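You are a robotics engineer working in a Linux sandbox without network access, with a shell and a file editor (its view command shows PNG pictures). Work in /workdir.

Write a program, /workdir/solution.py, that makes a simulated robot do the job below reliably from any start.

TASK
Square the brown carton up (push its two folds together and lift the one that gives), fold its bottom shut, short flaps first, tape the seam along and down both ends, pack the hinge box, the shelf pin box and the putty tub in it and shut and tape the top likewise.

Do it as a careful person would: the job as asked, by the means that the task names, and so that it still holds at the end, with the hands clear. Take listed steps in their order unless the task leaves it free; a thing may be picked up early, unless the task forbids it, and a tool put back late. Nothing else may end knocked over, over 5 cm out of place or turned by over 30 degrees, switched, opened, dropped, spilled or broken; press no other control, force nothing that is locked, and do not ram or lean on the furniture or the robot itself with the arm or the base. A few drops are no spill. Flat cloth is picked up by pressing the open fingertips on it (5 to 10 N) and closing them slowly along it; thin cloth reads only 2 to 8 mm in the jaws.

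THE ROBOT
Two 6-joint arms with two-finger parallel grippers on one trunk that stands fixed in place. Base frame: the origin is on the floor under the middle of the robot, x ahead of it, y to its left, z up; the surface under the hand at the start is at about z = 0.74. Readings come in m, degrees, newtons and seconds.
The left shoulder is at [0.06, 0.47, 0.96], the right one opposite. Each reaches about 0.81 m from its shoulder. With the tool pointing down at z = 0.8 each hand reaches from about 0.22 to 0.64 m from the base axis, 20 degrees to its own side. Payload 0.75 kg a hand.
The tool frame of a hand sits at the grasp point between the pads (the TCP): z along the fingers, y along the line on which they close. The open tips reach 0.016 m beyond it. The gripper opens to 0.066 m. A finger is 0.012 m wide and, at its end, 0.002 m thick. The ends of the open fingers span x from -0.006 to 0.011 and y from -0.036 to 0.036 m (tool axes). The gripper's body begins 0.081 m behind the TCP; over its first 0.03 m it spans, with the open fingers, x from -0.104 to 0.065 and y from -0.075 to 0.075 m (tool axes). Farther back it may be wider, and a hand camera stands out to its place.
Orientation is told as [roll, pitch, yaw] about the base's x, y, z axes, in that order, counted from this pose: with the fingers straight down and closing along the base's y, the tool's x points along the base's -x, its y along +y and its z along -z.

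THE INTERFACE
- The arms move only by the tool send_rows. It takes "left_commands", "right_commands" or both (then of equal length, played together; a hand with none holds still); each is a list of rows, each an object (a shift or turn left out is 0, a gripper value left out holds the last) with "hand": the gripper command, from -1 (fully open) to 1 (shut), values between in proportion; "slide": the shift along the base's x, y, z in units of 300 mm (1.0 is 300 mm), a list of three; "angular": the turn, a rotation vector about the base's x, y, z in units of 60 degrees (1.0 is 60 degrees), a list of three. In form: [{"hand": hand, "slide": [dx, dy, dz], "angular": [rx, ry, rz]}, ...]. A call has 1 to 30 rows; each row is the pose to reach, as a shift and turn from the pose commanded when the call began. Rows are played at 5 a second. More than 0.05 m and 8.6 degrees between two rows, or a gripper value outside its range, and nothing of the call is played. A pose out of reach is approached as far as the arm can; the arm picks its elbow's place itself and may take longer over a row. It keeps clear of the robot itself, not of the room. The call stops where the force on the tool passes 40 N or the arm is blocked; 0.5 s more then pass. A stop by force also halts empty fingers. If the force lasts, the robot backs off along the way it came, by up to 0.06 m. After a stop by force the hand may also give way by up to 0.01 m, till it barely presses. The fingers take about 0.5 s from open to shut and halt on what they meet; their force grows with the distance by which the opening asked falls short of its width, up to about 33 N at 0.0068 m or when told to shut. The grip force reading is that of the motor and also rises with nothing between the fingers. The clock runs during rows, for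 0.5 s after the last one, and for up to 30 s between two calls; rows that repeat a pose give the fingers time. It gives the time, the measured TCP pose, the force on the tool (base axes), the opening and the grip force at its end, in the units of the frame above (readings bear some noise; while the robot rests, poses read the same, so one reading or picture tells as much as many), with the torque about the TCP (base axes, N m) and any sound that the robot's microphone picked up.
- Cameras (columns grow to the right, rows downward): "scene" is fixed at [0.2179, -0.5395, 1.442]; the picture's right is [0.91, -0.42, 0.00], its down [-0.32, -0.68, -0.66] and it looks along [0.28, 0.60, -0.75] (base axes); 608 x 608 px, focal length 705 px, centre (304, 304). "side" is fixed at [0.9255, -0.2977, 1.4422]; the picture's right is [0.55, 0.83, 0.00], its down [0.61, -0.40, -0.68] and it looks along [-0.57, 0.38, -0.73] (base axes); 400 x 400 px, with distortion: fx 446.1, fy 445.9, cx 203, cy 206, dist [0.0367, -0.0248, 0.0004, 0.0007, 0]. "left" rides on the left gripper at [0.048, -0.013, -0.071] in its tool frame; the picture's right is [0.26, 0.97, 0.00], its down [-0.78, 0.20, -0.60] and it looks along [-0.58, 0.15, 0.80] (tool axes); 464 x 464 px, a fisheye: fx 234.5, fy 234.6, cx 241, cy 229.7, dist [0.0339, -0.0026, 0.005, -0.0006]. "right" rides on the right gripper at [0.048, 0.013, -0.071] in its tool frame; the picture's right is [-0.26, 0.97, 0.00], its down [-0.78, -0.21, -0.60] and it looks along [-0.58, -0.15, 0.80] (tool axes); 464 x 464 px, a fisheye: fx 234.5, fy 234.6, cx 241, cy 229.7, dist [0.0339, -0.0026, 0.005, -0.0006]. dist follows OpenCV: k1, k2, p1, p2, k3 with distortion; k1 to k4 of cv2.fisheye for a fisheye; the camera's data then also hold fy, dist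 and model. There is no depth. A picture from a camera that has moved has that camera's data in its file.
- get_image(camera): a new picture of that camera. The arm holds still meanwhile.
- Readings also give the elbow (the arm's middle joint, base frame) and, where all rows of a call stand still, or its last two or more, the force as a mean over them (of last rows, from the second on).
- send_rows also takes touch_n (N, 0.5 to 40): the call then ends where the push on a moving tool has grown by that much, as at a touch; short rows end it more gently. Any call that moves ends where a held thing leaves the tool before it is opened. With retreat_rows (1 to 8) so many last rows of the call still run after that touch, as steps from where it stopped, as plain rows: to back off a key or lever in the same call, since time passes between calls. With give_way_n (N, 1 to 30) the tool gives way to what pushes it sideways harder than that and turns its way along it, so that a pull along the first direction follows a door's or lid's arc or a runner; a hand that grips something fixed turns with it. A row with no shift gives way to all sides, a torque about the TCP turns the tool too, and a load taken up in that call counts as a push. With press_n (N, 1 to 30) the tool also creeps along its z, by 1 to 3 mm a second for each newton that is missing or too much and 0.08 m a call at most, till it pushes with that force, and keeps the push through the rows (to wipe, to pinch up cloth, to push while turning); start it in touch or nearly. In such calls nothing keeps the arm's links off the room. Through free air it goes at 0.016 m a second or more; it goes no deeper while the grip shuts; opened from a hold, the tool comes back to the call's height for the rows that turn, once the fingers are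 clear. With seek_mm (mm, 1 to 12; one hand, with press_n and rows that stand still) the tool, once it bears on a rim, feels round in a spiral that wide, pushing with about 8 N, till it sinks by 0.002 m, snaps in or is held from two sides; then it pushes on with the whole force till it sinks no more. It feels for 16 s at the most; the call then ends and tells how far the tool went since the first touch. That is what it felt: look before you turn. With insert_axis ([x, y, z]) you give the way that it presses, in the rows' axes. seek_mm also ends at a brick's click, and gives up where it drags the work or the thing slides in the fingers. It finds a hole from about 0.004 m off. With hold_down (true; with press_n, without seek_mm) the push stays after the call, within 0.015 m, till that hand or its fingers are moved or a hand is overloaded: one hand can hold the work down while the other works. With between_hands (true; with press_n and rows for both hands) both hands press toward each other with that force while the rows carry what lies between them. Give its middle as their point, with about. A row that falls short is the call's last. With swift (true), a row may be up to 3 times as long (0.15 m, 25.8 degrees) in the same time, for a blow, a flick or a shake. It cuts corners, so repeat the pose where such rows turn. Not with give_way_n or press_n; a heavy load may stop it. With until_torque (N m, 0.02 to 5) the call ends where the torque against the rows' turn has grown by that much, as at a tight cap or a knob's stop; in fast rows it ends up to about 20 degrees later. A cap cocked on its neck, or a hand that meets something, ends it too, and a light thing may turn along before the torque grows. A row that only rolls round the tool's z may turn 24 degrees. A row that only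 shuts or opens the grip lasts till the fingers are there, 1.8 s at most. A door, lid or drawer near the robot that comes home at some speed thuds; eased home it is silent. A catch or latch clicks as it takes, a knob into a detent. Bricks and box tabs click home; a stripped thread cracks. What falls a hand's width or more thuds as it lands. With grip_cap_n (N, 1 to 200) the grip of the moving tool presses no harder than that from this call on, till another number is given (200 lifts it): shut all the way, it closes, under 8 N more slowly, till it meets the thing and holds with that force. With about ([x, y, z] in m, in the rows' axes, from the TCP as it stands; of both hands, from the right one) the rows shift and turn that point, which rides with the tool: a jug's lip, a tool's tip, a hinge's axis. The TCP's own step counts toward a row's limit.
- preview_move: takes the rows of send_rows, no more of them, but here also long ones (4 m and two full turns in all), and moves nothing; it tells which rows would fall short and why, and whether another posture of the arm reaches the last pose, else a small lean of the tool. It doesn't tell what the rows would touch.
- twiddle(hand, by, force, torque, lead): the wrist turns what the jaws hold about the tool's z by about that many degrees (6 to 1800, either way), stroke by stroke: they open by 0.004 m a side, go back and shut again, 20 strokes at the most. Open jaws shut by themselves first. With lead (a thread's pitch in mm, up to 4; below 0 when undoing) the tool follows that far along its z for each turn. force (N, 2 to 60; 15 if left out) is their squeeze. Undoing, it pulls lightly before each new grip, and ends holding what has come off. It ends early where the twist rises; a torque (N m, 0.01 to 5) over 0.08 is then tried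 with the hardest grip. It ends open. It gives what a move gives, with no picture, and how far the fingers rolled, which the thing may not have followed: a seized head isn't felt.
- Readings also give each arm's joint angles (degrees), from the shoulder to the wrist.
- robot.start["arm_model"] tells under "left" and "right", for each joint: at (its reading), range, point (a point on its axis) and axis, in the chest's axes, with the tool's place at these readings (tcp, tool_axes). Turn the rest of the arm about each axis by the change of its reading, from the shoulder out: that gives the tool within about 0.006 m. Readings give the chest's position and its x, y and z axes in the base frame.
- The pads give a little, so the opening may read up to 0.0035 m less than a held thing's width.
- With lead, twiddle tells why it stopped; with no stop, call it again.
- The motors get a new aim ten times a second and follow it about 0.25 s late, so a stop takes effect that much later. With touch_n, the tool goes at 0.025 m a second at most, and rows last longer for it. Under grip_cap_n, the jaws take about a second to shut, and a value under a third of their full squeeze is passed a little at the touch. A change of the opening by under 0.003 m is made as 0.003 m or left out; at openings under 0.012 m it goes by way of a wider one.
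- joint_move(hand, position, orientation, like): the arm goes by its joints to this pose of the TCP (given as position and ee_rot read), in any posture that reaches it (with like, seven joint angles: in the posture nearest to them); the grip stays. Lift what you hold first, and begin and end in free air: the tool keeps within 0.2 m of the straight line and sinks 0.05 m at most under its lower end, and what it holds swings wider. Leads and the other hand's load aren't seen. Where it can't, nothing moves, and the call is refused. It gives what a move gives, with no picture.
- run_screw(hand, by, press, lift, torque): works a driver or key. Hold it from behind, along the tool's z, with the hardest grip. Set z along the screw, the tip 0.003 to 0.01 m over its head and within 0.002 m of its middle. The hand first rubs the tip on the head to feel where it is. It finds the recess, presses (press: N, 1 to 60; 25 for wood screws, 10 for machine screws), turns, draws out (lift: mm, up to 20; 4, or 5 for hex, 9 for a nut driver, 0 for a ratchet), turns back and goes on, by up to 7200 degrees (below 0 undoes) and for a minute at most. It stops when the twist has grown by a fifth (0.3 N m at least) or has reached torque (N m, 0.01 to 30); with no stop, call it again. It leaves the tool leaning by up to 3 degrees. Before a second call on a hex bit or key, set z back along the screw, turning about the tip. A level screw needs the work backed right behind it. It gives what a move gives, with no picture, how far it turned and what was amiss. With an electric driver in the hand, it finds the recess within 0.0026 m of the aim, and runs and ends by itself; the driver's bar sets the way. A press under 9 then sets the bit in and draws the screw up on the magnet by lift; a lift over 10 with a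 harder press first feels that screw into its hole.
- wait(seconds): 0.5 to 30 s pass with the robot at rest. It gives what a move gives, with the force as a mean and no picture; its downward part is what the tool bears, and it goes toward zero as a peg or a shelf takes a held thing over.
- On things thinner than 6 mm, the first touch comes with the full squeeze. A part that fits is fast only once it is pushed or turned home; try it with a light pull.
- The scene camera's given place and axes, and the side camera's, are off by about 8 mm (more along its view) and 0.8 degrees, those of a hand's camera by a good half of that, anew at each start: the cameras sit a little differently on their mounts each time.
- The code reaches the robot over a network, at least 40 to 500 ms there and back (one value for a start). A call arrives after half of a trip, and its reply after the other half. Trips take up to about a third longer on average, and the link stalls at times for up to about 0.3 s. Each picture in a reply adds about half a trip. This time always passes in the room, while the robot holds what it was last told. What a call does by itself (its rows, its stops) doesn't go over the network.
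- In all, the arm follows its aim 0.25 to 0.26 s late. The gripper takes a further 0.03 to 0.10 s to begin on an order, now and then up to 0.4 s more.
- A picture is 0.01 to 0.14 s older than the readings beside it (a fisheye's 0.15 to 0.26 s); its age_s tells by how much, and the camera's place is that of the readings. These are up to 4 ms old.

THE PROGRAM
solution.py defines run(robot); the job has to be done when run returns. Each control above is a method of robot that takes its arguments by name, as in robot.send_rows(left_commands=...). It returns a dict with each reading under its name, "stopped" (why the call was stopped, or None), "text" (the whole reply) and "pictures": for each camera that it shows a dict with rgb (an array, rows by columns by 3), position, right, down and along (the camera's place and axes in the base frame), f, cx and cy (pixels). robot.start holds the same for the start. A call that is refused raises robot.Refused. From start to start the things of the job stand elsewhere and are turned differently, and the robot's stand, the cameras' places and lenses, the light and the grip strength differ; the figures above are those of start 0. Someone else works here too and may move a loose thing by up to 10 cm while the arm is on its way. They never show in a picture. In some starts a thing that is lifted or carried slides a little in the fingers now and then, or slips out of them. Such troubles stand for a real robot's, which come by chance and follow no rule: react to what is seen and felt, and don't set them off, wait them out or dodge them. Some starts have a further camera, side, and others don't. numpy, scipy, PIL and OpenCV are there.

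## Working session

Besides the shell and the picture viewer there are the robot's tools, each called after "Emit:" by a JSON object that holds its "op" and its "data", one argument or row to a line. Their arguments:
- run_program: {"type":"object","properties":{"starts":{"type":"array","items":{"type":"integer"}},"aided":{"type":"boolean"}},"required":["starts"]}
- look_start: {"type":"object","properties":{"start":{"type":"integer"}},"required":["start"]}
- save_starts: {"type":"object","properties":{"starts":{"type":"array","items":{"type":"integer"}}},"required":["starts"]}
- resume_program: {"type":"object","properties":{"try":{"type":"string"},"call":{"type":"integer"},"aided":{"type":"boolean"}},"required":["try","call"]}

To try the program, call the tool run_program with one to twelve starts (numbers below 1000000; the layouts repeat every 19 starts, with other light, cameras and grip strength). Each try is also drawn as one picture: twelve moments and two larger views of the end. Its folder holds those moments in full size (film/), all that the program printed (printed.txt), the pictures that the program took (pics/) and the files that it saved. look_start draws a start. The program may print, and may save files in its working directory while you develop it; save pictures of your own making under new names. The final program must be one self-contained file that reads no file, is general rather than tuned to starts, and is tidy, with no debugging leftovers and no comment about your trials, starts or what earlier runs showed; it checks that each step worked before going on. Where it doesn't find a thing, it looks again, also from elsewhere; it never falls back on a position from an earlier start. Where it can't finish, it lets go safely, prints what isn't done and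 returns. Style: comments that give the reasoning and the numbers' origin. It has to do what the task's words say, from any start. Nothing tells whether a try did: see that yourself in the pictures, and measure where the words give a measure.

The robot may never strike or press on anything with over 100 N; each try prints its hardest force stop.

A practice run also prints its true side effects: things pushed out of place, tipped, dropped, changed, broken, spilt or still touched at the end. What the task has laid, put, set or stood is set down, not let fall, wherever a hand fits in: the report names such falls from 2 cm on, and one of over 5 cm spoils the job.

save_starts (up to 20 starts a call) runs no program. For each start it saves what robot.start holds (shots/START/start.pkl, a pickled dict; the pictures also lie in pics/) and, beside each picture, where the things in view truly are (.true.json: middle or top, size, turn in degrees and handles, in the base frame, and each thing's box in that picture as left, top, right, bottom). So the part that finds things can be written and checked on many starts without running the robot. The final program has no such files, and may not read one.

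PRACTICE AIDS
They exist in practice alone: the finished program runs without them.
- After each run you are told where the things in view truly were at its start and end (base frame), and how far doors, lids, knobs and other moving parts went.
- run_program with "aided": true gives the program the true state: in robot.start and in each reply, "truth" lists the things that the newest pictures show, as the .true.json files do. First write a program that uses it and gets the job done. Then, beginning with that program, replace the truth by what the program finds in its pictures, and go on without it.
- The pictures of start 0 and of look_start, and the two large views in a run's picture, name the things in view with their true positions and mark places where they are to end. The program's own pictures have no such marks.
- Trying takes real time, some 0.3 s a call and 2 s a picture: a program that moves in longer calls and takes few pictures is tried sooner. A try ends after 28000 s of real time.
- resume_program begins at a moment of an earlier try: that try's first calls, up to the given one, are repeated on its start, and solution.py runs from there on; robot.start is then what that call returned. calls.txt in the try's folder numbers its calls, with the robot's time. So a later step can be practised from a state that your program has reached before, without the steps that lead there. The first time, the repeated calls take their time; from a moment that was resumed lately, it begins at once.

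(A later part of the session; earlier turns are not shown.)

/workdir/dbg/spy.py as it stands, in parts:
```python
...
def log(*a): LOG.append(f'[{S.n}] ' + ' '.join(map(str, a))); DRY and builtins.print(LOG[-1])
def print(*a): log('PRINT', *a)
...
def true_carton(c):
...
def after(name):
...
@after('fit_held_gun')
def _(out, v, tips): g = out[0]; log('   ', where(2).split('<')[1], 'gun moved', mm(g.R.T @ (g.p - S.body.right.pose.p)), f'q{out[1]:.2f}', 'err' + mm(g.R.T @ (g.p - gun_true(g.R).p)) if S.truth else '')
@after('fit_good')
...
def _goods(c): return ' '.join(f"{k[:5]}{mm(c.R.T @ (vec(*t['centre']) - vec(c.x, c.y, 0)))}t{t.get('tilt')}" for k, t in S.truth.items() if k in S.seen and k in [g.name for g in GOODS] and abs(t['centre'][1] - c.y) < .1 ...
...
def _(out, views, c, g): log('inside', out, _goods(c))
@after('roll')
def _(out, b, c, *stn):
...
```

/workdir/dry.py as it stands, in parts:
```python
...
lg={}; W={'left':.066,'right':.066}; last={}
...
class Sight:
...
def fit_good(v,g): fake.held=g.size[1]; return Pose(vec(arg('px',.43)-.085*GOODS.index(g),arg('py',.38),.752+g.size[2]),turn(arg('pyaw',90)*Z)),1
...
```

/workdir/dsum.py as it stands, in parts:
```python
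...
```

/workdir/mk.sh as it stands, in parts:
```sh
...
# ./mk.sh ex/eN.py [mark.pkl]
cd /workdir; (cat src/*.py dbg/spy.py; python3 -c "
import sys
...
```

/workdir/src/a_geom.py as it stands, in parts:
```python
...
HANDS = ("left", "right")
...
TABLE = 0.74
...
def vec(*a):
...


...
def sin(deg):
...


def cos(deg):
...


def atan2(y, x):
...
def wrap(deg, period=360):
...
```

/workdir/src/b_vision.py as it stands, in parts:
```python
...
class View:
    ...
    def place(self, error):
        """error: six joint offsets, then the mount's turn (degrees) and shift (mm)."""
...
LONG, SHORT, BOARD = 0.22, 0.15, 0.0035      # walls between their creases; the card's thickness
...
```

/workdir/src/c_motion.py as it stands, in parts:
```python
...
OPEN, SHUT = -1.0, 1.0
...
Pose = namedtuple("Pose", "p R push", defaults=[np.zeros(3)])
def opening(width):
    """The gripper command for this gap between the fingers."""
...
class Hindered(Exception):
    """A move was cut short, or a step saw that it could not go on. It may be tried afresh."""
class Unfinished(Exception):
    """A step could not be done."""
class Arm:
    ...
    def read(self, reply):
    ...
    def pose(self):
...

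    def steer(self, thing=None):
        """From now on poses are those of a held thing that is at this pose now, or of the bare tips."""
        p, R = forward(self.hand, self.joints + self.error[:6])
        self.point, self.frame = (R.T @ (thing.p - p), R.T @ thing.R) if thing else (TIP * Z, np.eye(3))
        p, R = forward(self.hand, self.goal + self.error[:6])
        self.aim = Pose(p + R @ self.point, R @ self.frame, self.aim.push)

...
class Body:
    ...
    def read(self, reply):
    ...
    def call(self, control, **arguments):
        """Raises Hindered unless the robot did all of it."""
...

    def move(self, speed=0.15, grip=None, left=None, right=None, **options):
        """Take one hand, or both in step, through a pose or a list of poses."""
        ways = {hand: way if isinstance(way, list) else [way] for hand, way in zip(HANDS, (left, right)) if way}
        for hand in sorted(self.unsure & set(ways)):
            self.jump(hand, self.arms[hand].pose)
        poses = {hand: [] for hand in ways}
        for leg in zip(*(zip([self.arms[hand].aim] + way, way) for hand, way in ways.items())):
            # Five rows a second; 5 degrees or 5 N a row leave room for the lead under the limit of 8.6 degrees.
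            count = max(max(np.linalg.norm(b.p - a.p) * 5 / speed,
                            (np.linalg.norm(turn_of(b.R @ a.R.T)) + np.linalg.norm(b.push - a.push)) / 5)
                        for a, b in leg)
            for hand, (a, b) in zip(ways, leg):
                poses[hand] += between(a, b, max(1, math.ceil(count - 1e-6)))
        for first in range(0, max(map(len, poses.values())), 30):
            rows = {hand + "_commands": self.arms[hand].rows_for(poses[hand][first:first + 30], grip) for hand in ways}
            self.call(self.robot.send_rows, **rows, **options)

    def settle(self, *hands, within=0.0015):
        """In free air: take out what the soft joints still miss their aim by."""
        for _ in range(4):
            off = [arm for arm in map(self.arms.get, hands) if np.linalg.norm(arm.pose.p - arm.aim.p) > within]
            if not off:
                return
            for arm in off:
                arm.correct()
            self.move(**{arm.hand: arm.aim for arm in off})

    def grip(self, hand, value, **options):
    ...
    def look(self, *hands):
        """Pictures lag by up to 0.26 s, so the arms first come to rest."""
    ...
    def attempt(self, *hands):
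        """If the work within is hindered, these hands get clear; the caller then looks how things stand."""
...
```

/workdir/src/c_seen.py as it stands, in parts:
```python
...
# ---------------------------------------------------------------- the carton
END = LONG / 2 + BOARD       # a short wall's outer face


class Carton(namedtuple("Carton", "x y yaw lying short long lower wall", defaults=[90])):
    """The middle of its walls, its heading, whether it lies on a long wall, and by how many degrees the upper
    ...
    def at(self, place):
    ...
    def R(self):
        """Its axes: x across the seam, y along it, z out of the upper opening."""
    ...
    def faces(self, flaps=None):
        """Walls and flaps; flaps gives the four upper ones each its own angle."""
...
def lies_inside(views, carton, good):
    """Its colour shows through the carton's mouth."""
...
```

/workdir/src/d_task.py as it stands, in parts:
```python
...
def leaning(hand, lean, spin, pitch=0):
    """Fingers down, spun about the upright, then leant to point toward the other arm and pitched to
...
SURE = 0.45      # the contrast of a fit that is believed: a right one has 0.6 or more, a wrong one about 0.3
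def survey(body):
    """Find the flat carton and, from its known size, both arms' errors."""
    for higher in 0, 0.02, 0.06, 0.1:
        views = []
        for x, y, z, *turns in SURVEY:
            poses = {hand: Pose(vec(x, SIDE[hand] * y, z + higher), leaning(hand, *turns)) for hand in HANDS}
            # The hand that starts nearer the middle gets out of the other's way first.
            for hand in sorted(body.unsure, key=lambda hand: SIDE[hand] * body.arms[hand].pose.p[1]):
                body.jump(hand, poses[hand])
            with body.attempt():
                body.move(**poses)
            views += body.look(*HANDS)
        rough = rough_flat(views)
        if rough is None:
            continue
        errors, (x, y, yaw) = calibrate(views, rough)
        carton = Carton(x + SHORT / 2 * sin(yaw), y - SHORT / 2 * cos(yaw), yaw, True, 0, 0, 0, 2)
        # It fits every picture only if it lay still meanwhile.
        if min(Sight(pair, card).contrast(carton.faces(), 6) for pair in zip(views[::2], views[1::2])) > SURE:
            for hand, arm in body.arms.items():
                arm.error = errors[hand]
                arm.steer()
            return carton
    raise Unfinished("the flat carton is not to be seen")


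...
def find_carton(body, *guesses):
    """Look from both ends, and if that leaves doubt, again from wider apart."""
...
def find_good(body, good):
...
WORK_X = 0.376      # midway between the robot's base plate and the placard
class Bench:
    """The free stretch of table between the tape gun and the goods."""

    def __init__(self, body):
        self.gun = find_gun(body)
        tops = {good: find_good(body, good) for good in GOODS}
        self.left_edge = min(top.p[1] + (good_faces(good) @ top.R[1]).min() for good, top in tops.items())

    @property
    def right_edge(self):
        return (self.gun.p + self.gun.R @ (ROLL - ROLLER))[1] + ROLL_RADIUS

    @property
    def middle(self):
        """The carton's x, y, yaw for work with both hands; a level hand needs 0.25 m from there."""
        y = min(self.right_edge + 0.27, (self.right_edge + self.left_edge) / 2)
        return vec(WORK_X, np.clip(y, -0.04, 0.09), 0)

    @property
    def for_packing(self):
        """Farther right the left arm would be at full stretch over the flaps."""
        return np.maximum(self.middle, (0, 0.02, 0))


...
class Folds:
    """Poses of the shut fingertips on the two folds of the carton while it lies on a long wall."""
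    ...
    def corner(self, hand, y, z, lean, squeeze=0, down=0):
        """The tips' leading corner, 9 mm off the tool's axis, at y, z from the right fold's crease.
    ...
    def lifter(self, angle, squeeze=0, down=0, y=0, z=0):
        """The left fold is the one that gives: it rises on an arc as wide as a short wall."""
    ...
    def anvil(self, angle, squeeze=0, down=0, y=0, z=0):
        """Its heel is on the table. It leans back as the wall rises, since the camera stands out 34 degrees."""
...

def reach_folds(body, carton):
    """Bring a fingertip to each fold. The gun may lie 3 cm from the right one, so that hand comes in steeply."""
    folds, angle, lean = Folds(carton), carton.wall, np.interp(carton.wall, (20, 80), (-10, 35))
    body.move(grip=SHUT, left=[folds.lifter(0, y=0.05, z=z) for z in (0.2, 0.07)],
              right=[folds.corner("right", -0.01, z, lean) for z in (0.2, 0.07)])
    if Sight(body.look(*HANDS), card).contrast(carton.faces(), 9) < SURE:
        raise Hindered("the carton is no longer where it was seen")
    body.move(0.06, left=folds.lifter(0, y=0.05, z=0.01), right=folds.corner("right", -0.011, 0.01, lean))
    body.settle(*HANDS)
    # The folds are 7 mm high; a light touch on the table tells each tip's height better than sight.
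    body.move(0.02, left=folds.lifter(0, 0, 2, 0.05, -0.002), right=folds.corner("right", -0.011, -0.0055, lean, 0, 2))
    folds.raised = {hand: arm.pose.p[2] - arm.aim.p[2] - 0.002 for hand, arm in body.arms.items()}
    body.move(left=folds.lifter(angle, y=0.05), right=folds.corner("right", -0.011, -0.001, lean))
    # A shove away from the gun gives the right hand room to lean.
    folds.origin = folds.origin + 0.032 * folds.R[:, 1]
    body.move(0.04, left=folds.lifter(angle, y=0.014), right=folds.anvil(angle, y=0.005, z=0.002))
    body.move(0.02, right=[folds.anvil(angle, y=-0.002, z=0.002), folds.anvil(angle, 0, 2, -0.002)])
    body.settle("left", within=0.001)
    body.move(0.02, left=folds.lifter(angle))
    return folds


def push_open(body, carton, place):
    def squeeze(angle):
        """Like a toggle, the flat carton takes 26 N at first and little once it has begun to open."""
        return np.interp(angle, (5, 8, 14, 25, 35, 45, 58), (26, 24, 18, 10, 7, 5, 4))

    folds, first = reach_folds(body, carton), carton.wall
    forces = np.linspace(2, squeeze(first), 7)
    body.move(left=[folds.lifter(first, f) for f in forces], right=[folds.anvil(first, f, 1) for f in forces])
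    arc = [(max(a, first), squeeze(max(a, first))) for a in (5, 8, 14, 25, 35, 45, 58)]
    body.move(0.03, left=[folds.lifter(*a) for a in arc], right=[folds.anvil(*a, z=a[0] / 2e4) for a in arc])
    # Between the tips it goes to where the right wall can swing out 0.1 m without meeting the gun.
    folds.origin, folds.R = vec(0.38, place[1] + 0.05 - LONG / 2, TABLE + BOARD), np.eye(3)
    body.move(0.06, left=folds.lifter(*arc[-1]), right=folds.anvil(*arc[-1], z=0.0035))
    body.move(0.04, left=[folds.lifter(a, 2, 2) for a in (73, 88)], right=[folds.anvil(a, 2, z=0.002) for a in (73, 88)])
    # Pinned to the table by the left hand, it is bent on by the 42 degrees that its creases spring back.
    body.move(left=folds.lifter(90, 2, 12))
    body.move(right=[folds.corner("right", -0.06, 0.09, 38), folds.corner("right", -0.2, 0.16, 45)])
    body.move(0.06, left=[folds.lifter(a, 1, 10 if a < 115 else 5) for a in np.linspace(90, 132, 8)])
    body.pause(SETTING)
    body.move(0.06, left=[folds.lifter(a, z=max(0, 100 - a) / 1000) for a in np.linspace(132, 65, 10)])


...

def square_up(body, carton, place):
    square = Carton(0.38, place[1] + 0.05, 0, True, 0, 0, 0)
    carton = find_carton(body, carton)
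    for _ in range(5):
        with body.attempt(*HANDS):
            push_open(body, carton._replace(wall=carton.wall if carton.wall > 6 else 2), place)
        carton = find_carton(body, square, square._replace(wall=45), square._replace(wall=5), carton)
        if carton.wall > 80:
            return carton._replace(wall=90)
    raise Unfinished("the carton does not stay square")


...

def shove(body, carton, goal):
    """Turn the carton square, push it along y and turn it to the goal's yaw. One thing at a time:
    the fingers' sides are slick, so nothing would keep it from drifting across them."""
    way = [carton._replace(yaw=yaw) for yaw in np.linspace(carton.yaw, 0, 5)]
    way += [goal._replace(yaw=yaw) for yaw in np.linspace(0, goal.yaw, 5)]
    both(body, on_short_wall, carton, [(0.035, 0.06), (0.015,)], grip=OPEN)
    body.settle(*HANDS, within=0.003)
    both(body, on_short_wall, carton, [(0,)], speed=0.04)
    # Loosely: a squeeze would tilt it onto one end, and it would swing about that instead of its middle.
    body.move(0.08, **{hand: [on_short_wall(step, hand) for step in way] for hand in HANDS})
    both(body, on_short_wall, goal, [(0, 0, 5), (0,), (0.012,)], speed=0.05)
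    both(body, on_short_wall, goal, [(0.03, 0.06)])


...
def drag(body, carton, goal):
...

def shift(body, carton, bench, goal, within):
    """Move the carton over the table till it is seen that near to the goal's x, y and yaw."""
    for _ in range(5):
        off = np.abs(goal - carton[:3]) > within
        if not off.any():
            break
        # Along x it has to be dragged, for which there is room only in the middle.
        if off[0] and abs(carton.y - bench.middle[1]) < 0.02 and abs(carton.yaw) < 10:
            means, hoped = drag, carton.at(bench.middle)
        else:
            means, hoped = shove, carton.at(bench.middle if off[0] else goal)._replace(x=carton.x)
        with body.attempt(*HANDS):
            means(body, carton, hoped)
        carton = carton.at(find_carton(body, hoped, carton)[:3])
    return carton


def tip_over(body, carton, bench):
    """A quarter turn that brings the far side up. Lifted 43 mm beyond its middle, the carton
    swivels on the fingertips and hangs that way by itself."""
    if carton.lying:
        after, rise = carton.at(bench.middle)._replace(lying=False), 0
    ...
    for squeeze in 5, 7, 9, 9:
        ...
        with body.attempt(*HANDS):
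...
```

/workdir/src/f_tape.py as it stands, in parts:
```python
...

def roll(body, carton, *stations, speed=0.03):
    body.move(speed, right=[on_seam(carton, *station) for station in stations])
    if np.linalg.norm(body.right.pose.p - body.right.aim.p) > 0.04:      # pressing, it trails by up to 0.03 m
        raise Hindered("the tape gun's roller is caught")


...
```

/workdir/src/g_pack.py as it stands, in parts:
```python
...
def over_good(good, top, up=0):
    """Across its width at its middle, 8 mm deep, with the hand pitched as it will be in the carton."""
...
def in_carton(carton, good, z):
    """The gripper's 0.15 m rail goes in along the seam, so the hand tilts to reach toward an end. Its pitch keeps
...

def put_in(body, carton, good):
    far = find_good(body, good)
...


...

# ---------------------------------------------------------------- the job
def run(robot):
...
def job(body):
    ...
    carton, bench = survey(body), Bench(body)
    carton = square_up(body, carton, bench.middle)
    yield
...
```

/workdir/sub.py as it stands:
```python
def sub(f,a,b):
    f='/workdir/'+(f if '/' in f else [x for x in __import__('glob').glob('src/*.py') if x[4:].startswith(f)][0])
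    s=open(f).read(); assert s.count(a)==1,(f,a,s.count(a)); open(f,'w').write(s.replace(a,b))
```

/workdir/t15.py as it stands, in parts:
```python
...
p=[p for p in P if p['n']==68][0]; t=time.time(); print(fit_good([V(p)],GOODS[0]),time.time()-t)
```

```bash
cd /workdir; python3 - <<'E'
from sub import sub
sub('c_m','''    def move(self, speed=0.15, grip=None, left=None, right=None, **options):
        """Take one hand, or both in step, through a pose or a list of poses."""''','''    def move(self, speed=0.15, grip=None, left=None, right=None, within=math.inf, **options):
        """Take one hand, or both in step, through a pose or a list of poses, to within so far of the last."""''')
sub('c_m','''            self.call(self.robot.send_rows, **rows, **options)
''','''            self.call(self.robot.send_rows, **rows, **options)
        for arm in map(self.arms.get, ways):
            if arm.miss > within:
                raise Hindered(f"the {arm.hand} hand has slipped or is caught, {arm.miss:.3f} m from its aim")
''')
sub('c_m','if np.linalg.norm(arm.pose.p - arm.aim.p) > within]','if arm.miss > within]')
sub('c_m','''    def steer(self''','''    @property
    def miss(self):
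        return np.linalg.norm(self.pose.p - self.aim.p)

    def steer(self''')
sub('f_','''stations])
    if np.linalg.norm(body.right.pose.p - body.right.aim.p) > 0.04:      # pressing, it trails by up to 0.03 m
        raise Hindered("the tape gun's roller is caught")
''','''stations], within=0.04)
''')
sub('f_','''*stations, speed=0.03):
''','''*stations, speed=0.03):
    """Under load the roller trails by up to 0.03 m."""
''')
s=open('src/d_task.py').read()
a=s.index('def reach_folds'); b=s.index('    body.move(0.04, left=folds.lifter(angle, y=0.014)')
s=s[:a]+'''def reach_folds(body, carton, bench):
    """Bring a fingertip to each fold. The gun may lie 2 cm from the right one, so the hands come in steeply."""
    folds, angle, lean = Folds(carton), carton.wall, np.interp(carton.wall, (20, 80), (-10, 35))

    def beside(z, down=0):
        return {"left": folds.corner("left", LONG + SHORT * cos(angle) + 0.014, SHORT * sin(angle - FLAT) + z,
                                     min(lean, 17), 0, down),
                "right": folds.corner("right", -0.011, z, lean, 0, down)}

    body.move(grip=SHUT, **beside(0.2 - 0.1 * sin(angle)))
    body.move(**beside(0.07))
    if Sight(body.look(*HANDS), card).contrast(carton.faces(), 9) < SURE:
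        raise Hindered("the carton is no longer where it was seen")
    body.move(0.05, **beside(0.01), within=0.012)
    body.settle(*HANDS)
    if angle == FLAT:
        # The folds are 7 mm high; a light touch on the table tells each tip's height better than sight.
        body.move(0.02, **beside(-BOARD - 0.002, 2))
        folds.raised = {hand: arm.pose.p[2] - arm.aim.p[2] - 0.002 for hand, arm in body.arms.items()}
    body.move(**beside(-0.001))
    # To lean, each hand needs 6 cm beside its fold; the carton is shoved away from what is nearer than that.
    y = folds.origin[1]
    folds.origin += folds.R[:, 1] * (np.clip(y, bench.right_edge + 0.06, bench.left_edge - 0.065 - LONG - SHORT) - y)
'''+s[b:]
open('src/d_task.py','w').write(s)
sub('d_','def push_open(body, carton, place):','def push_open(body, carton, bench):')
sub('d_','''    folds, first = reach_folds(body, carton), carton.wall
    forces = np.linspace(2, squeeze(first), 7)
    body.move(left=[folds.lifter(first, f) for f in forces], right=[folds.anvil(first, f, 1) for f in forces])
    arc = [(max(a, first), squeeze(max(a, first))) for a in (5, 8, 14, 25, 35, 45, 58)]
    body.move(0.03, left=[folds.lifter(*a) for a in arc], right=[folds.anvil(*a, z=a[0] / 2e4) for a in arc])
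''','''    folds, first = reach_folds(body, carton, bench), carton.wall
    for force in np.linspace(2, squeeze(first), 5):
        body.move(left=folds.lifter(first, force), right=folds.anvil(first, force, 1), within=0.012)
    arc = [(max(a, first), squeeze(max(a, first))) for a in (5, 8, 14, 25, 35, 45, 58)]
    for part in arc[:2], arc[2:4], arc[4:]:
        body.move(0.03, left=[folds.lifter(*a) for a in part], right=[folds.anvil(*a, z=a[0] / 2e4) for a in part],
                  within=0.014)
''')
sub('d_','vec(0.38, place[1] + 0.05 - LONG / 2, TABLE + BOARD)','vec(WORK_X, bench.middle[1] + 0.05 - LONG / 2, TABLE + BOARD)')
sub('d_','''def square_up(body, carton, place):
    square = Carton(0.38, place[1] + 0.05, 0, True, 0, 0, 0)''','''def square_up(body, carton, bench):
    square = Carton(*(bench.middle + 0.05 * Y), True, 0, 0, 0)''')
sub('d_','carton.wall > 6 else 2), place)','carton.wall > 6 else FLAT), bench)')
sub('d_','yaw, True, 0, 0, 0, 2)','yaw, True, 0, 0, 0, FLAT)')
sub('g_','square_up(body, carton, bench.middle)','square_up(body, carton, bench)')
sub('c_s',"END = LONG / 2 + BOARD       # a short wall's outer face\n","END = LONG / 2 + BOARD       # a short wall's outer face\nFLAT = 2                     # degrees between the walls of the flat carton\n")
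sub('d_','''def shove(body, carton, goal):
    """Turn the carton square, push it along y and turn it to the goal's yaw. One thing at a time:
    the fingers' sides are slick, so nothing would keep it from drifting across them."""
    way = [carton._replace(yaw=yaw) for yaw in np.linspace(carton.yaw, 0, 5)]
    way += [goal._replace(yaw=yaw) for yaw in np.linspace(0, goal.yaw, 5)]
''','''def shove(body, carton, goal, heading):
    """Turn the carton to a heading, push it lengthwise and turn it on to the goal's yaw. One thing at a time:
    the fingers' sides are slick, so nothing would keep it from drifting across them."""
    way = [carton._replace(yaw=yaw) for yaw in np.linspace(carton.yaw, heading, 5)]
    way += [goal._replace(yaw=yaw) for yaw in np.linspace(heading, goal.yaw, 5)]
''')
s=open('src/d_task.py').read()
a=s.index('def shift'); b=s.index('def tip_over')
s=s[:a]+'''def shift(body, carton, bench, goal, within):
    """Move the carton over the table till it is seen that near to the goal's x, y and yaw."""
    for _ in range(9):
        off = np.abs(goal - carton[:3]) > within
        if not off.any():
            return carton
        # Along x it has to be dragged, for which there is room only in the middle.
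        hoped = carton.at(bench.middle if off[0] else goal)
        dx, dy, turned = np.subtract(hoped[:3], carton[:3])
        with body.attempt(*HANDS):
            if off[0] and abs(dy) < 0.02 and abs(turned) < 10:
                drag(body, carton, hoped)
            else:
                heading = np.clip(wrap(atan2(-dx, dy), 180), *sorted((carton.yaw, hoped.yaw)))
                hoped = hoped._replace(x=carton.x - dy * sin(heading) / cos(heading))
                shove(body, carton, hoped, heading)
        carton = carton.at(find_carton(body, hoped, carton)[:3])
    raise Unfinished("the carton does not go where the hands need it")


'''+s[b:]
open('src/d_task.py','w').write(s)
s=open('src/g_pack.py').read()
a=s.index('def put_in'); b=s.index('# ---------------------------------------------------------------- the job')
s=s[:a]+'''def holds(body, good):
    return abs(body.left.width - good.size[1]) < 0.006


def pick_up(body, good):
    far = find_good(body, good)
    body.move(left=[over_good(good, far, 0.2), over_good(good, far, 0.06)])
    top, contrast = fit_good(body.look("left"), good)
    if contrast < SURE or np.linalg.norm(top.p - far.p) > 0.035:
        raise Hindered(f"the {good.name} is no longer where it was seen")
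    body.move(0.06, left=over_good(good, top, 0.02))
    body.settle("left")
    body.move(0.04, left=over_good(good, top))
    body.settle("left")
    body.grip("left", SHUT, grip_cap_n=14)      # light card and thin plastic
    if not holds(body, good):
        body.grip("left", OPEN)
        raise Hindered(f"the jaws missed the {good.name}")
    body.move(0.12, left=over_good(good, top, 0.2))


def put_in(body, carton, good):
    """The bracket comes to rest on the far flap with the good about a centimetre over the floor."""
    body.move(0.12, left=in_carton(carton, good, 0.13))
    body.settle("left")
    body.move(0.06, left=[in_carton(carton, good, z) for z in (0.01, -0.03, 0.13 * abs(good.berth[1]) - 0.072)])
    if not holds(body, good):
        raise Hindered(f"the {good.name} has slipped out")
    body.grip("left", opening(good.size[1] + 0.01))
    body.move(0.08, left=[in_carton(carton, good, z) for z in (-0.03, 0.01, 0.13)])


def pack(body, carton, bench, good):
    for _ in range(5):
        carton, packed = shift(body, carton, bench, bench.for_packing, (0.03, 0.035, 13)), False
        body.move(right=Pose(vec(0.39, carton.y - 0.26, 1.07), leaning("right", 42, 0, 6)))
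        with body.attempt("left"):
            pick_up(body, good)
        for _ in range(3):
            if holds(body, good):
                with body.attempt("left"):
                    put_in(body, carton, good)
                    packed = True
        body.grip("left", OPEN, grip_cap_n=200)
        carton = find_carton(body, carton)
        if packed or lies_inside(body.look(*HANDS), carton, good):
            return carton
    raise Unfinished(f"the {good.name} is not in the carton")


'''+s[b:]
open('src/g_pack.py','w').write(s)
s=open('dbg/spy.py').read()
s=s.replace("@after('roll')","@after('pack')\ndef _(out, b, c, bench, g): log('packed', _goods(true_carton(out)))\n@after('roll')")
open('dbg/spy.py','w').write(s)
E
cat > lg.sh <<'E'
#!/bin/bash
# ./lg.sh RUN : short logs (drops good-looking vision lines)
for d in /workdir/runs/$1*; do echo "== ${d##*/}"; python3 - $d/log.txt <<'P'
import sys,re
rolls=[]
for l in open(sys.argv[1]):
    l=l.rstrip(); q=re.search(r' q(-?[\d.]+)',l); e=re.search(r'err\(([^)]*)\)',l); e=max(abs(float(x)) for x in e[1].split()) if e else 0
    if '  roll' in l:
        m=re.match(r'\[\d+\]\s+roll (\(.*?\)) (\(.*?\)) (-?\d+) slip',l); t=m[2]+'r'*l.count('rip')+'S'*l.count('snap')
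        if rolls and m[1]==last and 'S' not in rolls[-1]: rolls[-1]=t+'w'*(rolls[-1].count('w')+1)
        else: rolls.append(t)
        last=m[1]; continue
    if 'Done:' in l: continue
    if q and float(q[1])>.6 and e<8 and re.search('find_g|pick_up|take_gun|pack:',l): continue
    if 'gun moved' in l and float(q[1])>.42 and e<11: continue
    if rolls: print('  rolls',*rolls); rolls=[]
    if q and float(q[1])>.6 and e<6: l=re.sub(r' err\([^)]*\) q[\d.]+','',l).replace(' w90','')
    print(l[:150])
P
done
E
./mk.sh ex/none.py; python3 dsum.py 'reach_f|push_op|shove|tape' '' 'y=.03' 'y=-.07 gap=.26'; python3 t15.py | tail -8
```

```text
 | 
y=.03 | 
y=-.07 gap=.26 | 
391 [[0, 559], [320, 0], [163, 0]]
415 [[85, 465], [222, 0], [65, 0]]
437 [[475, 334], [226, 0], [60, 0]]
468 [[495, 243], [250, 0], [89, 0]]
488 [[483, 241], [242, 0], [94, 0]]
(Pose(p=array([0.48, 0.4 , 0.79]), R=array([[-0.23, -0.97,  0.  ],
       [ 0.97, -0.23,  0.  ],
       [ 0.  ,  0.  ,  1.  ]]), push=array([0., 0., 0.])), np.float32(0.80995023)) 0.6816353797912598
```

Emit:
{"op": "run_program", "data": {
  "starts": [4,8,9,13],
  "aided": true
}}

```text
start 4: the program ran to its end; ended at 941 s after 505 calls; force stops 0; side effects: none; picture: runs/064_start4/film.png
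truly, at the start (base frame, m): hinge box middle [0.352, 0.356, 0.77], turned 107.0 degrees; brown carton inside top [0.425, -0.045, 0.818], turned 90.0 degrees; shelf pin box middle [0.436, 0.388, 0.767], turned 116.0 degrees; putty tub middle [0.515, 0.419, 0.772], turned 111.0 degrees; returns board middle [0.431, 0.386, 0.746], turned 111.0 degrees; brown carton left top flap middle [0.295, -0.08, 0.748], turned to 0.0 degrees (shut 90.0, open 0.0); brown carton front top flap middle [0.291, -0.045, 0.742], turned to 0.0 degrees (shut 90.0, open 0.0); brown carton left wall middle [0.38, -0.08, 0.748], turned to 2.0 degrees (shut 90.0, open 0.0); brown carton right wall middle [0.38, 0.14, 0.744], turned to 2.0 degrees (shut 90.0, open 0.0); brown carton back top flap middle [0.291, 0.105, 0.751], turned to 0.0 degrees (shut 90.0, open 0.0); brown carton right bottom flap middle [0.465, 0.14, 0.744], turned to -0.0 degrees (shut 90.0, open 0.0); brown carton back wall middle [0.38, 0.105, 0.751], turned to 178.0 degrees (shut 90.0, open 0.0); brown carton right top flap middle [0.295, 0.14, 0.744], turned to -0.0 degrees (shut 90.0, open 0.0); brown carton left bottom flap middle [0.465, -0.08, 0.748], turned to 0.0 degrees (shut 90.0, open 0.0); brown carton back bottom flap middle [0.469, 0.105, 0.751], turned to 0.0 degrees (shut 90.0, open 0.0); brown carton front bottom flap middle [0.469, -0.045, 0.742], turned to 0.0 degrees (shut 90.0, open 0.0)
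truly, at the end (base frame, m): brown carton middle [0.29, -0.071, 0.792], turned 134.0 degrees; hinge box middle [0.317, 0.046, 0.765], turned -137.0 degrees; brown carton inside top [0.345, -0.018, 0.748], turned 134.0 degrees; shelf pin box middle [0.362, -0.003, 0.758], turned -136.0 degrees; putty tub middle [0.416, -0.047, 0.767], turned -145.0 degrees; brown carton right top flap middle [0.294, 0.035, 0.839], turned to 89.9 degrees (shut 90.0, open 0.0); brown carton right wall middle [0.267, 0.063, 0.792], turned to 89.9 degrees (shut 90.0, open 0.0); red tape gun middle [0.391, -0.303, 0.769], turned 18.0 degrees; brown carton left top flap middle [0.397, -0.07, 0.839], turned to 89.9 degrees (shut 90.0, open 0.0); brown carton left wall middle [0.424, -0.098, 0.792], turned to 89.9 degrees (shut 90.0, open 0.0); brown carton back top flap middle [0.373, 0.009, 0.843], turned to 90.2 degrees (shut 90.0, open 0.0); brown carton front top flap middle [0.318, -0.045, 0.843], turned to 90.2 degrees (shut 90.0, open 0.0); brown carton back wall middle [0.4, 0.036, 0.792], turned to 90.1 degrees (shut 90.0, open 0.0); brown carton left bottom flap middle [0.397, -0.07, 0.745], turned to 89.7 degrees (shut 90.0, open 0.0); brown carton back bottom flap middle [0.373, 0.009, 0.742], turned to 90.0 degrees (shut 90.0, open 0.0); brown carton front bottom flap middle [0.318, -0.045, 0.742], turned to 90.0 degrees (shut 90.0, open 0.0)
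truly, parts that move: brown carton left top flap turns from 90 (shut) to 0 (open) degrees: 0 at the start, 0 to 100.6 on the way, 89.9 at the end; brown carton front top flap turns from 90 (shut) to 0 (open) degrees: 0 at the start, -1.5 to 90.3 on the way, 90.2 at the end; brown carton left wall turns from 90 (shut) to 0 (open) degrees: 2 at the start, 2 to 134.5 on the way, 89.9 at the end; brown carton right wall turns from 90 (shut) to 0 (open) degrees: 2 at the start, 2 to 90 on the way, 89.9 at the end; brown carton back top flap turns from 90 (shut) to 0 (open) degrees: 0 at the start, -3.2 to 90.3 on the way, 90.2 at the end; brown carton right bottom flap turns from 90 (shut) to 0 (open) degrees: -0 at the start, -0 to 98 on the way, 89.7 at the end; brown carton back wall turns from 90 (shut) to 0 (open) degrees: 178 at the start, 45.5 to 178 on the way, 90.1 at the end; brown carton right top flap turns from 90 (shut) to 0 (open) degrees: -0 at the start, -0 to 97.8 on the way, 89.9 at the end
[505] PRINT Done: tape the top

start 8: the program ran to its end; ended at 561 s after 275 calls; force stops 0; side effects: none; picture: runs/064_start8/film.png
truly, at the start (base frame, m): brown carton middle [0.38, -0.045, 0.742], turned 90.0 degrees; hinge box middle [0.428, 0.363, 0.77], turned -96.0 degrees; brown carton inside top [0.425, -0.045, 0.818], turned 90.0 degrees; shelf pin box middle [0.338, 0.366, 0.767], turned -88.0 degrees; putty tub middle [0.253, 0.37, 0.772], turned -92.0 degrees; returns board middle [0.343, 0.366, 0.746], turned -92.0 degrees; brown carton left top flap middle [0.295, -0.08, 0.748], turned to 0.0 degrees (shut 90.0, open 0.0); brown carton front top flap middle [0.291, -0.045, 0.742], turned to 0.0 degrees (shut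 90.0, open 0.0); brown carton left wall middle [0.38, -0.08, 0.748], turned to 2.0 degrees (shut 90.0, open 0.0); brown carton back top flap middle [0.291, 0.105, 0.751], turned to 0.0 degrees (shut 90.0, open 0.0); brown carton back wall middle [0.38, 0.105, 0.751], turned to 178.0 degrees (shut 90.0, open 0.0); brown carton right top flap middle [0.295, 0.14, 0.744], turned to -0.0 degrees (shut 90.0, open 0.0); brown carton left bottom flap middle [0.465, -0.08, 0.748], turned to 0.0 degrees (shut 90.0, open 0.0); brown carton right bottom flap middle [0.465, 0.14, 0.744], turned to -0.0 degrees (shut 90.0, open 0.0); brown carton front bottom flap middle [0.469, -0.045, 0.742], turned to 0.0 degrees (shut 90.0, open 0.0); brown carton right wall middle [0.38, 0.14, 0.744], turned to 2.0 degrees (shut 90.0, open 0.0)
truly, at the end (base frame, m): brown carton middle [0.364, 0.036, 0.895], turned 88.0 degrees; hinge box middle [0.428, 0.363, 0.77], turned -96.0 degrees; brown carton inside top [0.319, 0.037, 0.819], turned 88.0 degrees; shelf pin box middle [0.338, 0.366, 0.767], turned -88.0 degrees; putty tub middle [0.253, 0.37, 0.772], turned -92.0 degrees; brown carton front top flap middle [0.452, 0.034, 0.895], turned to 1.2 degrees (shut 90.0, open 0.0); brown carton left wall middle [0.361, -0.073, 0.818], turned to 87.9 degrees (shut 90.0, open 0.0); brown carton left top flap middle [0.446, -0.075, 0.818], turned to -0.0 degrees (shut 90.0, open 0.0); brown carton right wall middle [0.367, 0.151, 0.819], turned to 87.9 degrees (shut 90.0, open 0.0); red tape gun middle [0.342, -0.237, 0.789], turned -30.0 degrees; brown carton right top flap middle [0.452, 0.148, 0.819], turned to 0.0 degrees (shut 90.0, open 0.0); brown carton left bottom flap middle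 [0.315, -0.033, 0.82], turned to 89.9 degrees (shut 90.0, open 0.0); brown carton front bottom flap middle [0.313, 0.038, 0.857], turned to 90.2 degrees (shut 90.0, open 0.0); returns board middle [0.343, 0.366, 0.746], turned -92.0 degrees; brown carton back bottom flap middle [0.313, 0.043, 0.78], turned to 90.2 degrees (shut 90.0, open 0.0); brown carton back wall middle [0.364, 0.042, 0.742], turned to 92.1 degrees (shut 90.0, open 0.0)
truly, parts that move: brown carton left top flap turns from 90 (shut) to 0 (open) degrees: 0 at the start, 0 to 0 on the way, -0 at the end; brown carton front top flap turns from 90 (shut) to 0 (open) degrees: 0 at the start, -0.4 to 3 on the way, 1.2 at the end; brown carton left wall turns from 90 (shut) to 0 (open) degrees: 2 at the start, 2 to 135 on the way, 87.9 at the end; brown carton back top flap turns from 90 (shut) to 0 (open) degrees: 0 at the start, -0.1 to 3.4 on the way, 1.1 at the end; brown carton back wall turns from 90 (shut) to 0 (open) degrees: 178 at the start, 45 to 178 on the way, 92.1 at the end; brown carton right top flap turns from 90 (shut) to 0 (open) degrees: -0 at the start, -0 to -0 on the way, 0 at the end; brown carton left bottom flap turns from 90 (shut) to 0 (open) degrees: 0 at the start, 0 to 100.8 on the way, 89.9 at the end; brown carton right bottom flap turns from 90 (shut) to 0 (open) degrees: -0 at the start, -0 to 98.8 on the way, 89.9 at the end
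[272] PRINT Gave up, as the carton does not turn over. Not done: pack the hinge box; pack the shelf pin box; pack the putty tub; fold the top shut; tape the top

start 9: the program ran to its end; ended at 1142 s after 590 calls; force stops 0; side effects: none; picture: runs/064_start9/film.png
truly, at the start (base frame, m): brown carton middle [0.38, -0.045, 0.742], turned 90.0 degrees; hinge box middle [0.524, 0.405, 0.77], turned -86.0 degrees; brown carton inside top [0.425, -0.045, 0.818], turned 90.0 degrees; shelf pin box middle [0.435, 0.393, 0.767], turned -78.0 degrees; putty tub middle [0.35, 0.381, 0.772], turned -82.0 degrees; brown carton left wall middle [0.38, -0.08, 0.748], turned to 2.0 degrees (shut 90.0, open 0.0); brown carton left top flap middle [0.295, -0.08, 0.748], turned to 0.0 degrees (shut 90.0, open 0.0); brown carton front top flap middle [0.291, -0.045, 0.742], turned to 0.0 degrees (shut 90.0, open 0.0); brown carton left bottom flap middle [0.465, -0.08, 0.748], turned to 0.0 degrees (shut 90.0, open 0.0); brown carton back wall middle [0.38, 0.105, 0.751], turned to 178.0 degrees (shut 90.0, open 0.0); brown carton front bottom flap middle [0.469, -0.045, 0.742], turned to 0.0 degrees (shut 90.0, open 0.0); brown carton back top flap middle [0.291, 0.105, 0.751], turned to 0.0 degrees (shut 90.0, open 0.0); returns board middle [0.439, 0.394, 0.746], turned -82.0 degrees; brown carton back bottom flap middle [0.469, 0.105, 0.751], turned to 0.0 degrees (shut 90.0, open 0.0); brown carton right wall middle [0.38, 0.14, 0.744], turned to 2.0 degrees (shut 90.0, open 0.0); brown carton right top flap middle [0.295, 0.14, 0.744], turned to -0.0 degrees (shut 90.0, open 0.0)
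truly, at the end (base frame, m): brown carton middle [0.299, 0.033, 0.793], turned 90.0 degrees; hinge box middle [0.398, 0.098, 0.765], turned 6.0 degrees; brown carton inside top [0.376, 0.034, 0.748], turned 90.0 degrees; shelf pin box middle [0.404, 0.034, 0.759], turned 0.0 degrees; putty tub middle [0.442, 0.395, 0.772], turned -82.0 degrees; brown carton left top flap middle [0.376, -0.04, 0.841], turned to 86.9 degrees (shut 90.0, open 0.0); brown carton right top flap middle [0.375, 0.108, 0.841], turned to 86.9 degrees (shut 90.0, open 0.0); brown carton back top flap middle [0.424, 0.034, 0.868], turned to 49.9 degrees (shut 90.0, open 0.0); brown carton front top flap middle [0.328, 0.034, 0.868], turned to 49.9 degrees (shut 90.0, open 0.0); brown carton left wall middle [0.377, -0.078, 0.792], turned to 89.9 degrees (shut 90.0, open 0.0); brown carton right wall middle [0.375, 0.146, 0.792], turned to 89.9 degrees (shut 90.0, open 0.0); red tape gun middle [0.439, -0.313, 0.769], turned 17.0 degrees; brown carton back wall middle [0.453, 0.034, 0.792], turned to 90.1 degrees (shut 90.0, open 0.0); returns board middle [0.439, 0.394, 0.746], turned -82.0 degrees; brown carton left bottom flap middle [0.376, -0.04, 0.746], turned to 89.7 degrees (shut 90.0, open 0.0); brown carton right bottom flap middle [0.375, 0.108, 0.746], turned to 89.7 degrees (shut 90.0, open 0.0)
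truly, parts that move: brown carton left wall turns from 90 (shut) to 0 (open) degrees: 2 at the start, 2 to 134.3 on the way, 89.9 at the end; brown carton left top flap turns from 90 (shut) to 0 (open) degrees: 0 at the start, 0 to 100.9 on the way, 86.9 at the end; brown carton front top flap turns from 90 (shut) to 0 (open) degrees: 0 at the start, -1.5 to 89.3 on the way, 49.9 at the end; brown carton left bottom flap turns from 90 (shut) to 0 (open) degrees: 0 at the start, 0 to 100.9 on the way, 89.7 at the end; brown carton back wall turns from 90 (shut) to 0 (open) degrees: 178 at the start, 45.7 to 178 on the way, 90.1 at the end; brown carton front bottom flap turns from 90 (shut) to 0 (open) degrees: 0 at the start, 0 to 90.3 on the way, 89.9 at the end; brown carton back top flap turns from 90 (shut) to 0 (open) degrees: 0 at the start, -1.1 to 90 on the way, 49.9 at the end; brown carton back bottom flap turns from 90 (shut) to 0 (open) degrees: 0 at the start, 0 to 90.3 on the way, 89.9 at the end
[590] PRINT Gave up, as the carton does not go where the hands need it. Not done: tape the top

start 13: the program ran to its end; ended at 991 s after 529 calls; force stops 1, the hardest at 44 N; side effects: hinge box was let fall 3 cm into its place; shelf pin box was let fall 3 cm into its place; picture: runs/064_start13/film.png
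truly, at the start (base frame, m): brown carton middle [0.38, -0.095, 0.742], turned 90.0 degrees; hinge box middle [0.35, 0.285, 0.77], turned 180.0 degrees; brown carton inside top [0.425, -0.095, 0.818], turned 90.0 degrees; shelf pin box middle [0.344, 0.375, 0.767], turned -172.0 degrees; putty tub middle [0.339, 0.46, 0.772], turned -177.0 degrees; brown carton front top flap middle [0.291, -0.095, 0.742], turned to 0.0 degrees (shut 90.0, open 0.0); brown carton left wall middle [0.38, -0.13, 0.748], turned to 2.0 degrees (shut 90.0, open 0.0); brown carton left top flap middle [0.295, -0.13, 0.748], turned to 0.0 degrees (shut 90.0, open 0.0); brown carton back wall middle [0.38, 0.055, 0.751], turned to 178.0 degrees (shut 90.0, open 0.0); brown carton back top flap middle [0.291, 0.055, 0.751], turned to 0.0 degrees (shut 90.0, open 0.0); brown carton front bottom flap middle [0.469, -0.095, 0.742], turned to 0.0 degrees (shut 90.0, open 0.0); brown carton left bottom flap middle [0.465, -0.13, 0.748], turned to 0.0 degrees (shut 90.0, open 0.0); brown carton right top flap middle [0.295, 0.09, 0.744], turned to -0.0 degrees (shut 90.0, open 0.0); returns board middle [0.344, 0.37, 0.746], turned -177.0 degrees; brown carton back bottom flap middle [0.469, 0.055, 0.751], turned to 0.0 degrees (shut 90.0, open 0.0); brown carton right bottom flap middle [0.465, 0.09, 0.744], turned to -0.0 degrees (shut 90.0, open 0.0)
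truly, at the end (base frame, m): brown carton middle [0.328, -0.002, 0.793], turned 85.0 degrees; hinge box middle [0.416, 0.044, 0.765], turned -180.0 degrees; brown carton inside top [0.404, -0.008, 0.748], turned 85.0 degrees; shelf pin box middle [0.439, -0.013, 0.758], turned 174.0 degrees; putty tub middle [0.44, -0.08, 0.767], turned -120.0 degrees; brown carton right top flap middle [0.413, 0.102, 0.877], turned to 1.4 degrees (shut 90.0, open 0.0); brown carton left top flap middle [0.396, -0.119, 0.877], turned to 1.4 degrees (shut 90.0, open 0.0); brown carton front top flap middle [0.351, -0.004, 0.874], turned to 37.4 degrees (shut 90.0, open 0.0); brown carton back top flap middle [0.481, -0.014, 0.881], turned to -0.0 degrees (shut 90.0, open 0.0); brown carton right wall middle [0.413, 0.103, 0.792], turned to 89.8 degrees (shut 90.0, open 0.0); brown carton left wall middle [0.396, -0.12, 0.792], turned to 89.8 degrees (shut 90.0, open 0.0); red tape gun middle [0.431, -0.35, 0.769], turned 11.0 degrees; brown carton right bottom flap middle [0.41, 0.065, 0.746], turned to 89.7 degrees (shut 90.0, open 0.0); brown carton left bottom flap middle [0.398, -0.082, 0.746], turned to 89.7 degrees (shut 90.0, open 0.0); brown carton back wall middle [0.481, -0.014, 0.792], turned to 90.2 degrees (shut 90.0, open 0.0); returns board middle [0.344, 0.37, 0.746], turned -177.0 degrees
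truly, parts that move: brown carton front top flap turns from 90 (shut) to 0 (open) degrees: 0 at the start, -0.6 to 70.9 on the way, 37.4 at the end; brown carton left wall turns from 90 (shut) to 0 (open) degrees: 2 at the start, 2 to 134.8 on the way, 89.8 at the end; brown carton left top flap turns from 90 (shut) to 0 (open) degrees: 0 at the start, 0 to 2.8 on the way, 1.4 at the end; brown carton back wall turns from 90 (shut) to 0 (open) degrees: 178 at the start, 45.2 to 178 on the way, 90.2 at the end; brown carton back top flap turns from 90 (shut) to 0 (open) degrees: 0 at the start, 0 to 2.4 on the way, -0 at the end; brown carton front bottom flap turns from 90 (shut) to 0 (open) degrees: 0 at the start, -1.5 to 90.3 on the way, 89.9 at the end; brown carton left bottom flap turns from 90 (shut) to 0 (open) degrees: 0 at the start, 0 to 100.7 on the way, 89.7 at the end; brown carton right top flap turns from 90 (shut) to 0 (open) degrees: -0 at the start, -0 to 2.9 on the way, 1.4 at the end
[529] PRINT Gave up, as the flaps do not stay folded. Not done: fold the top shut; tape the top
```

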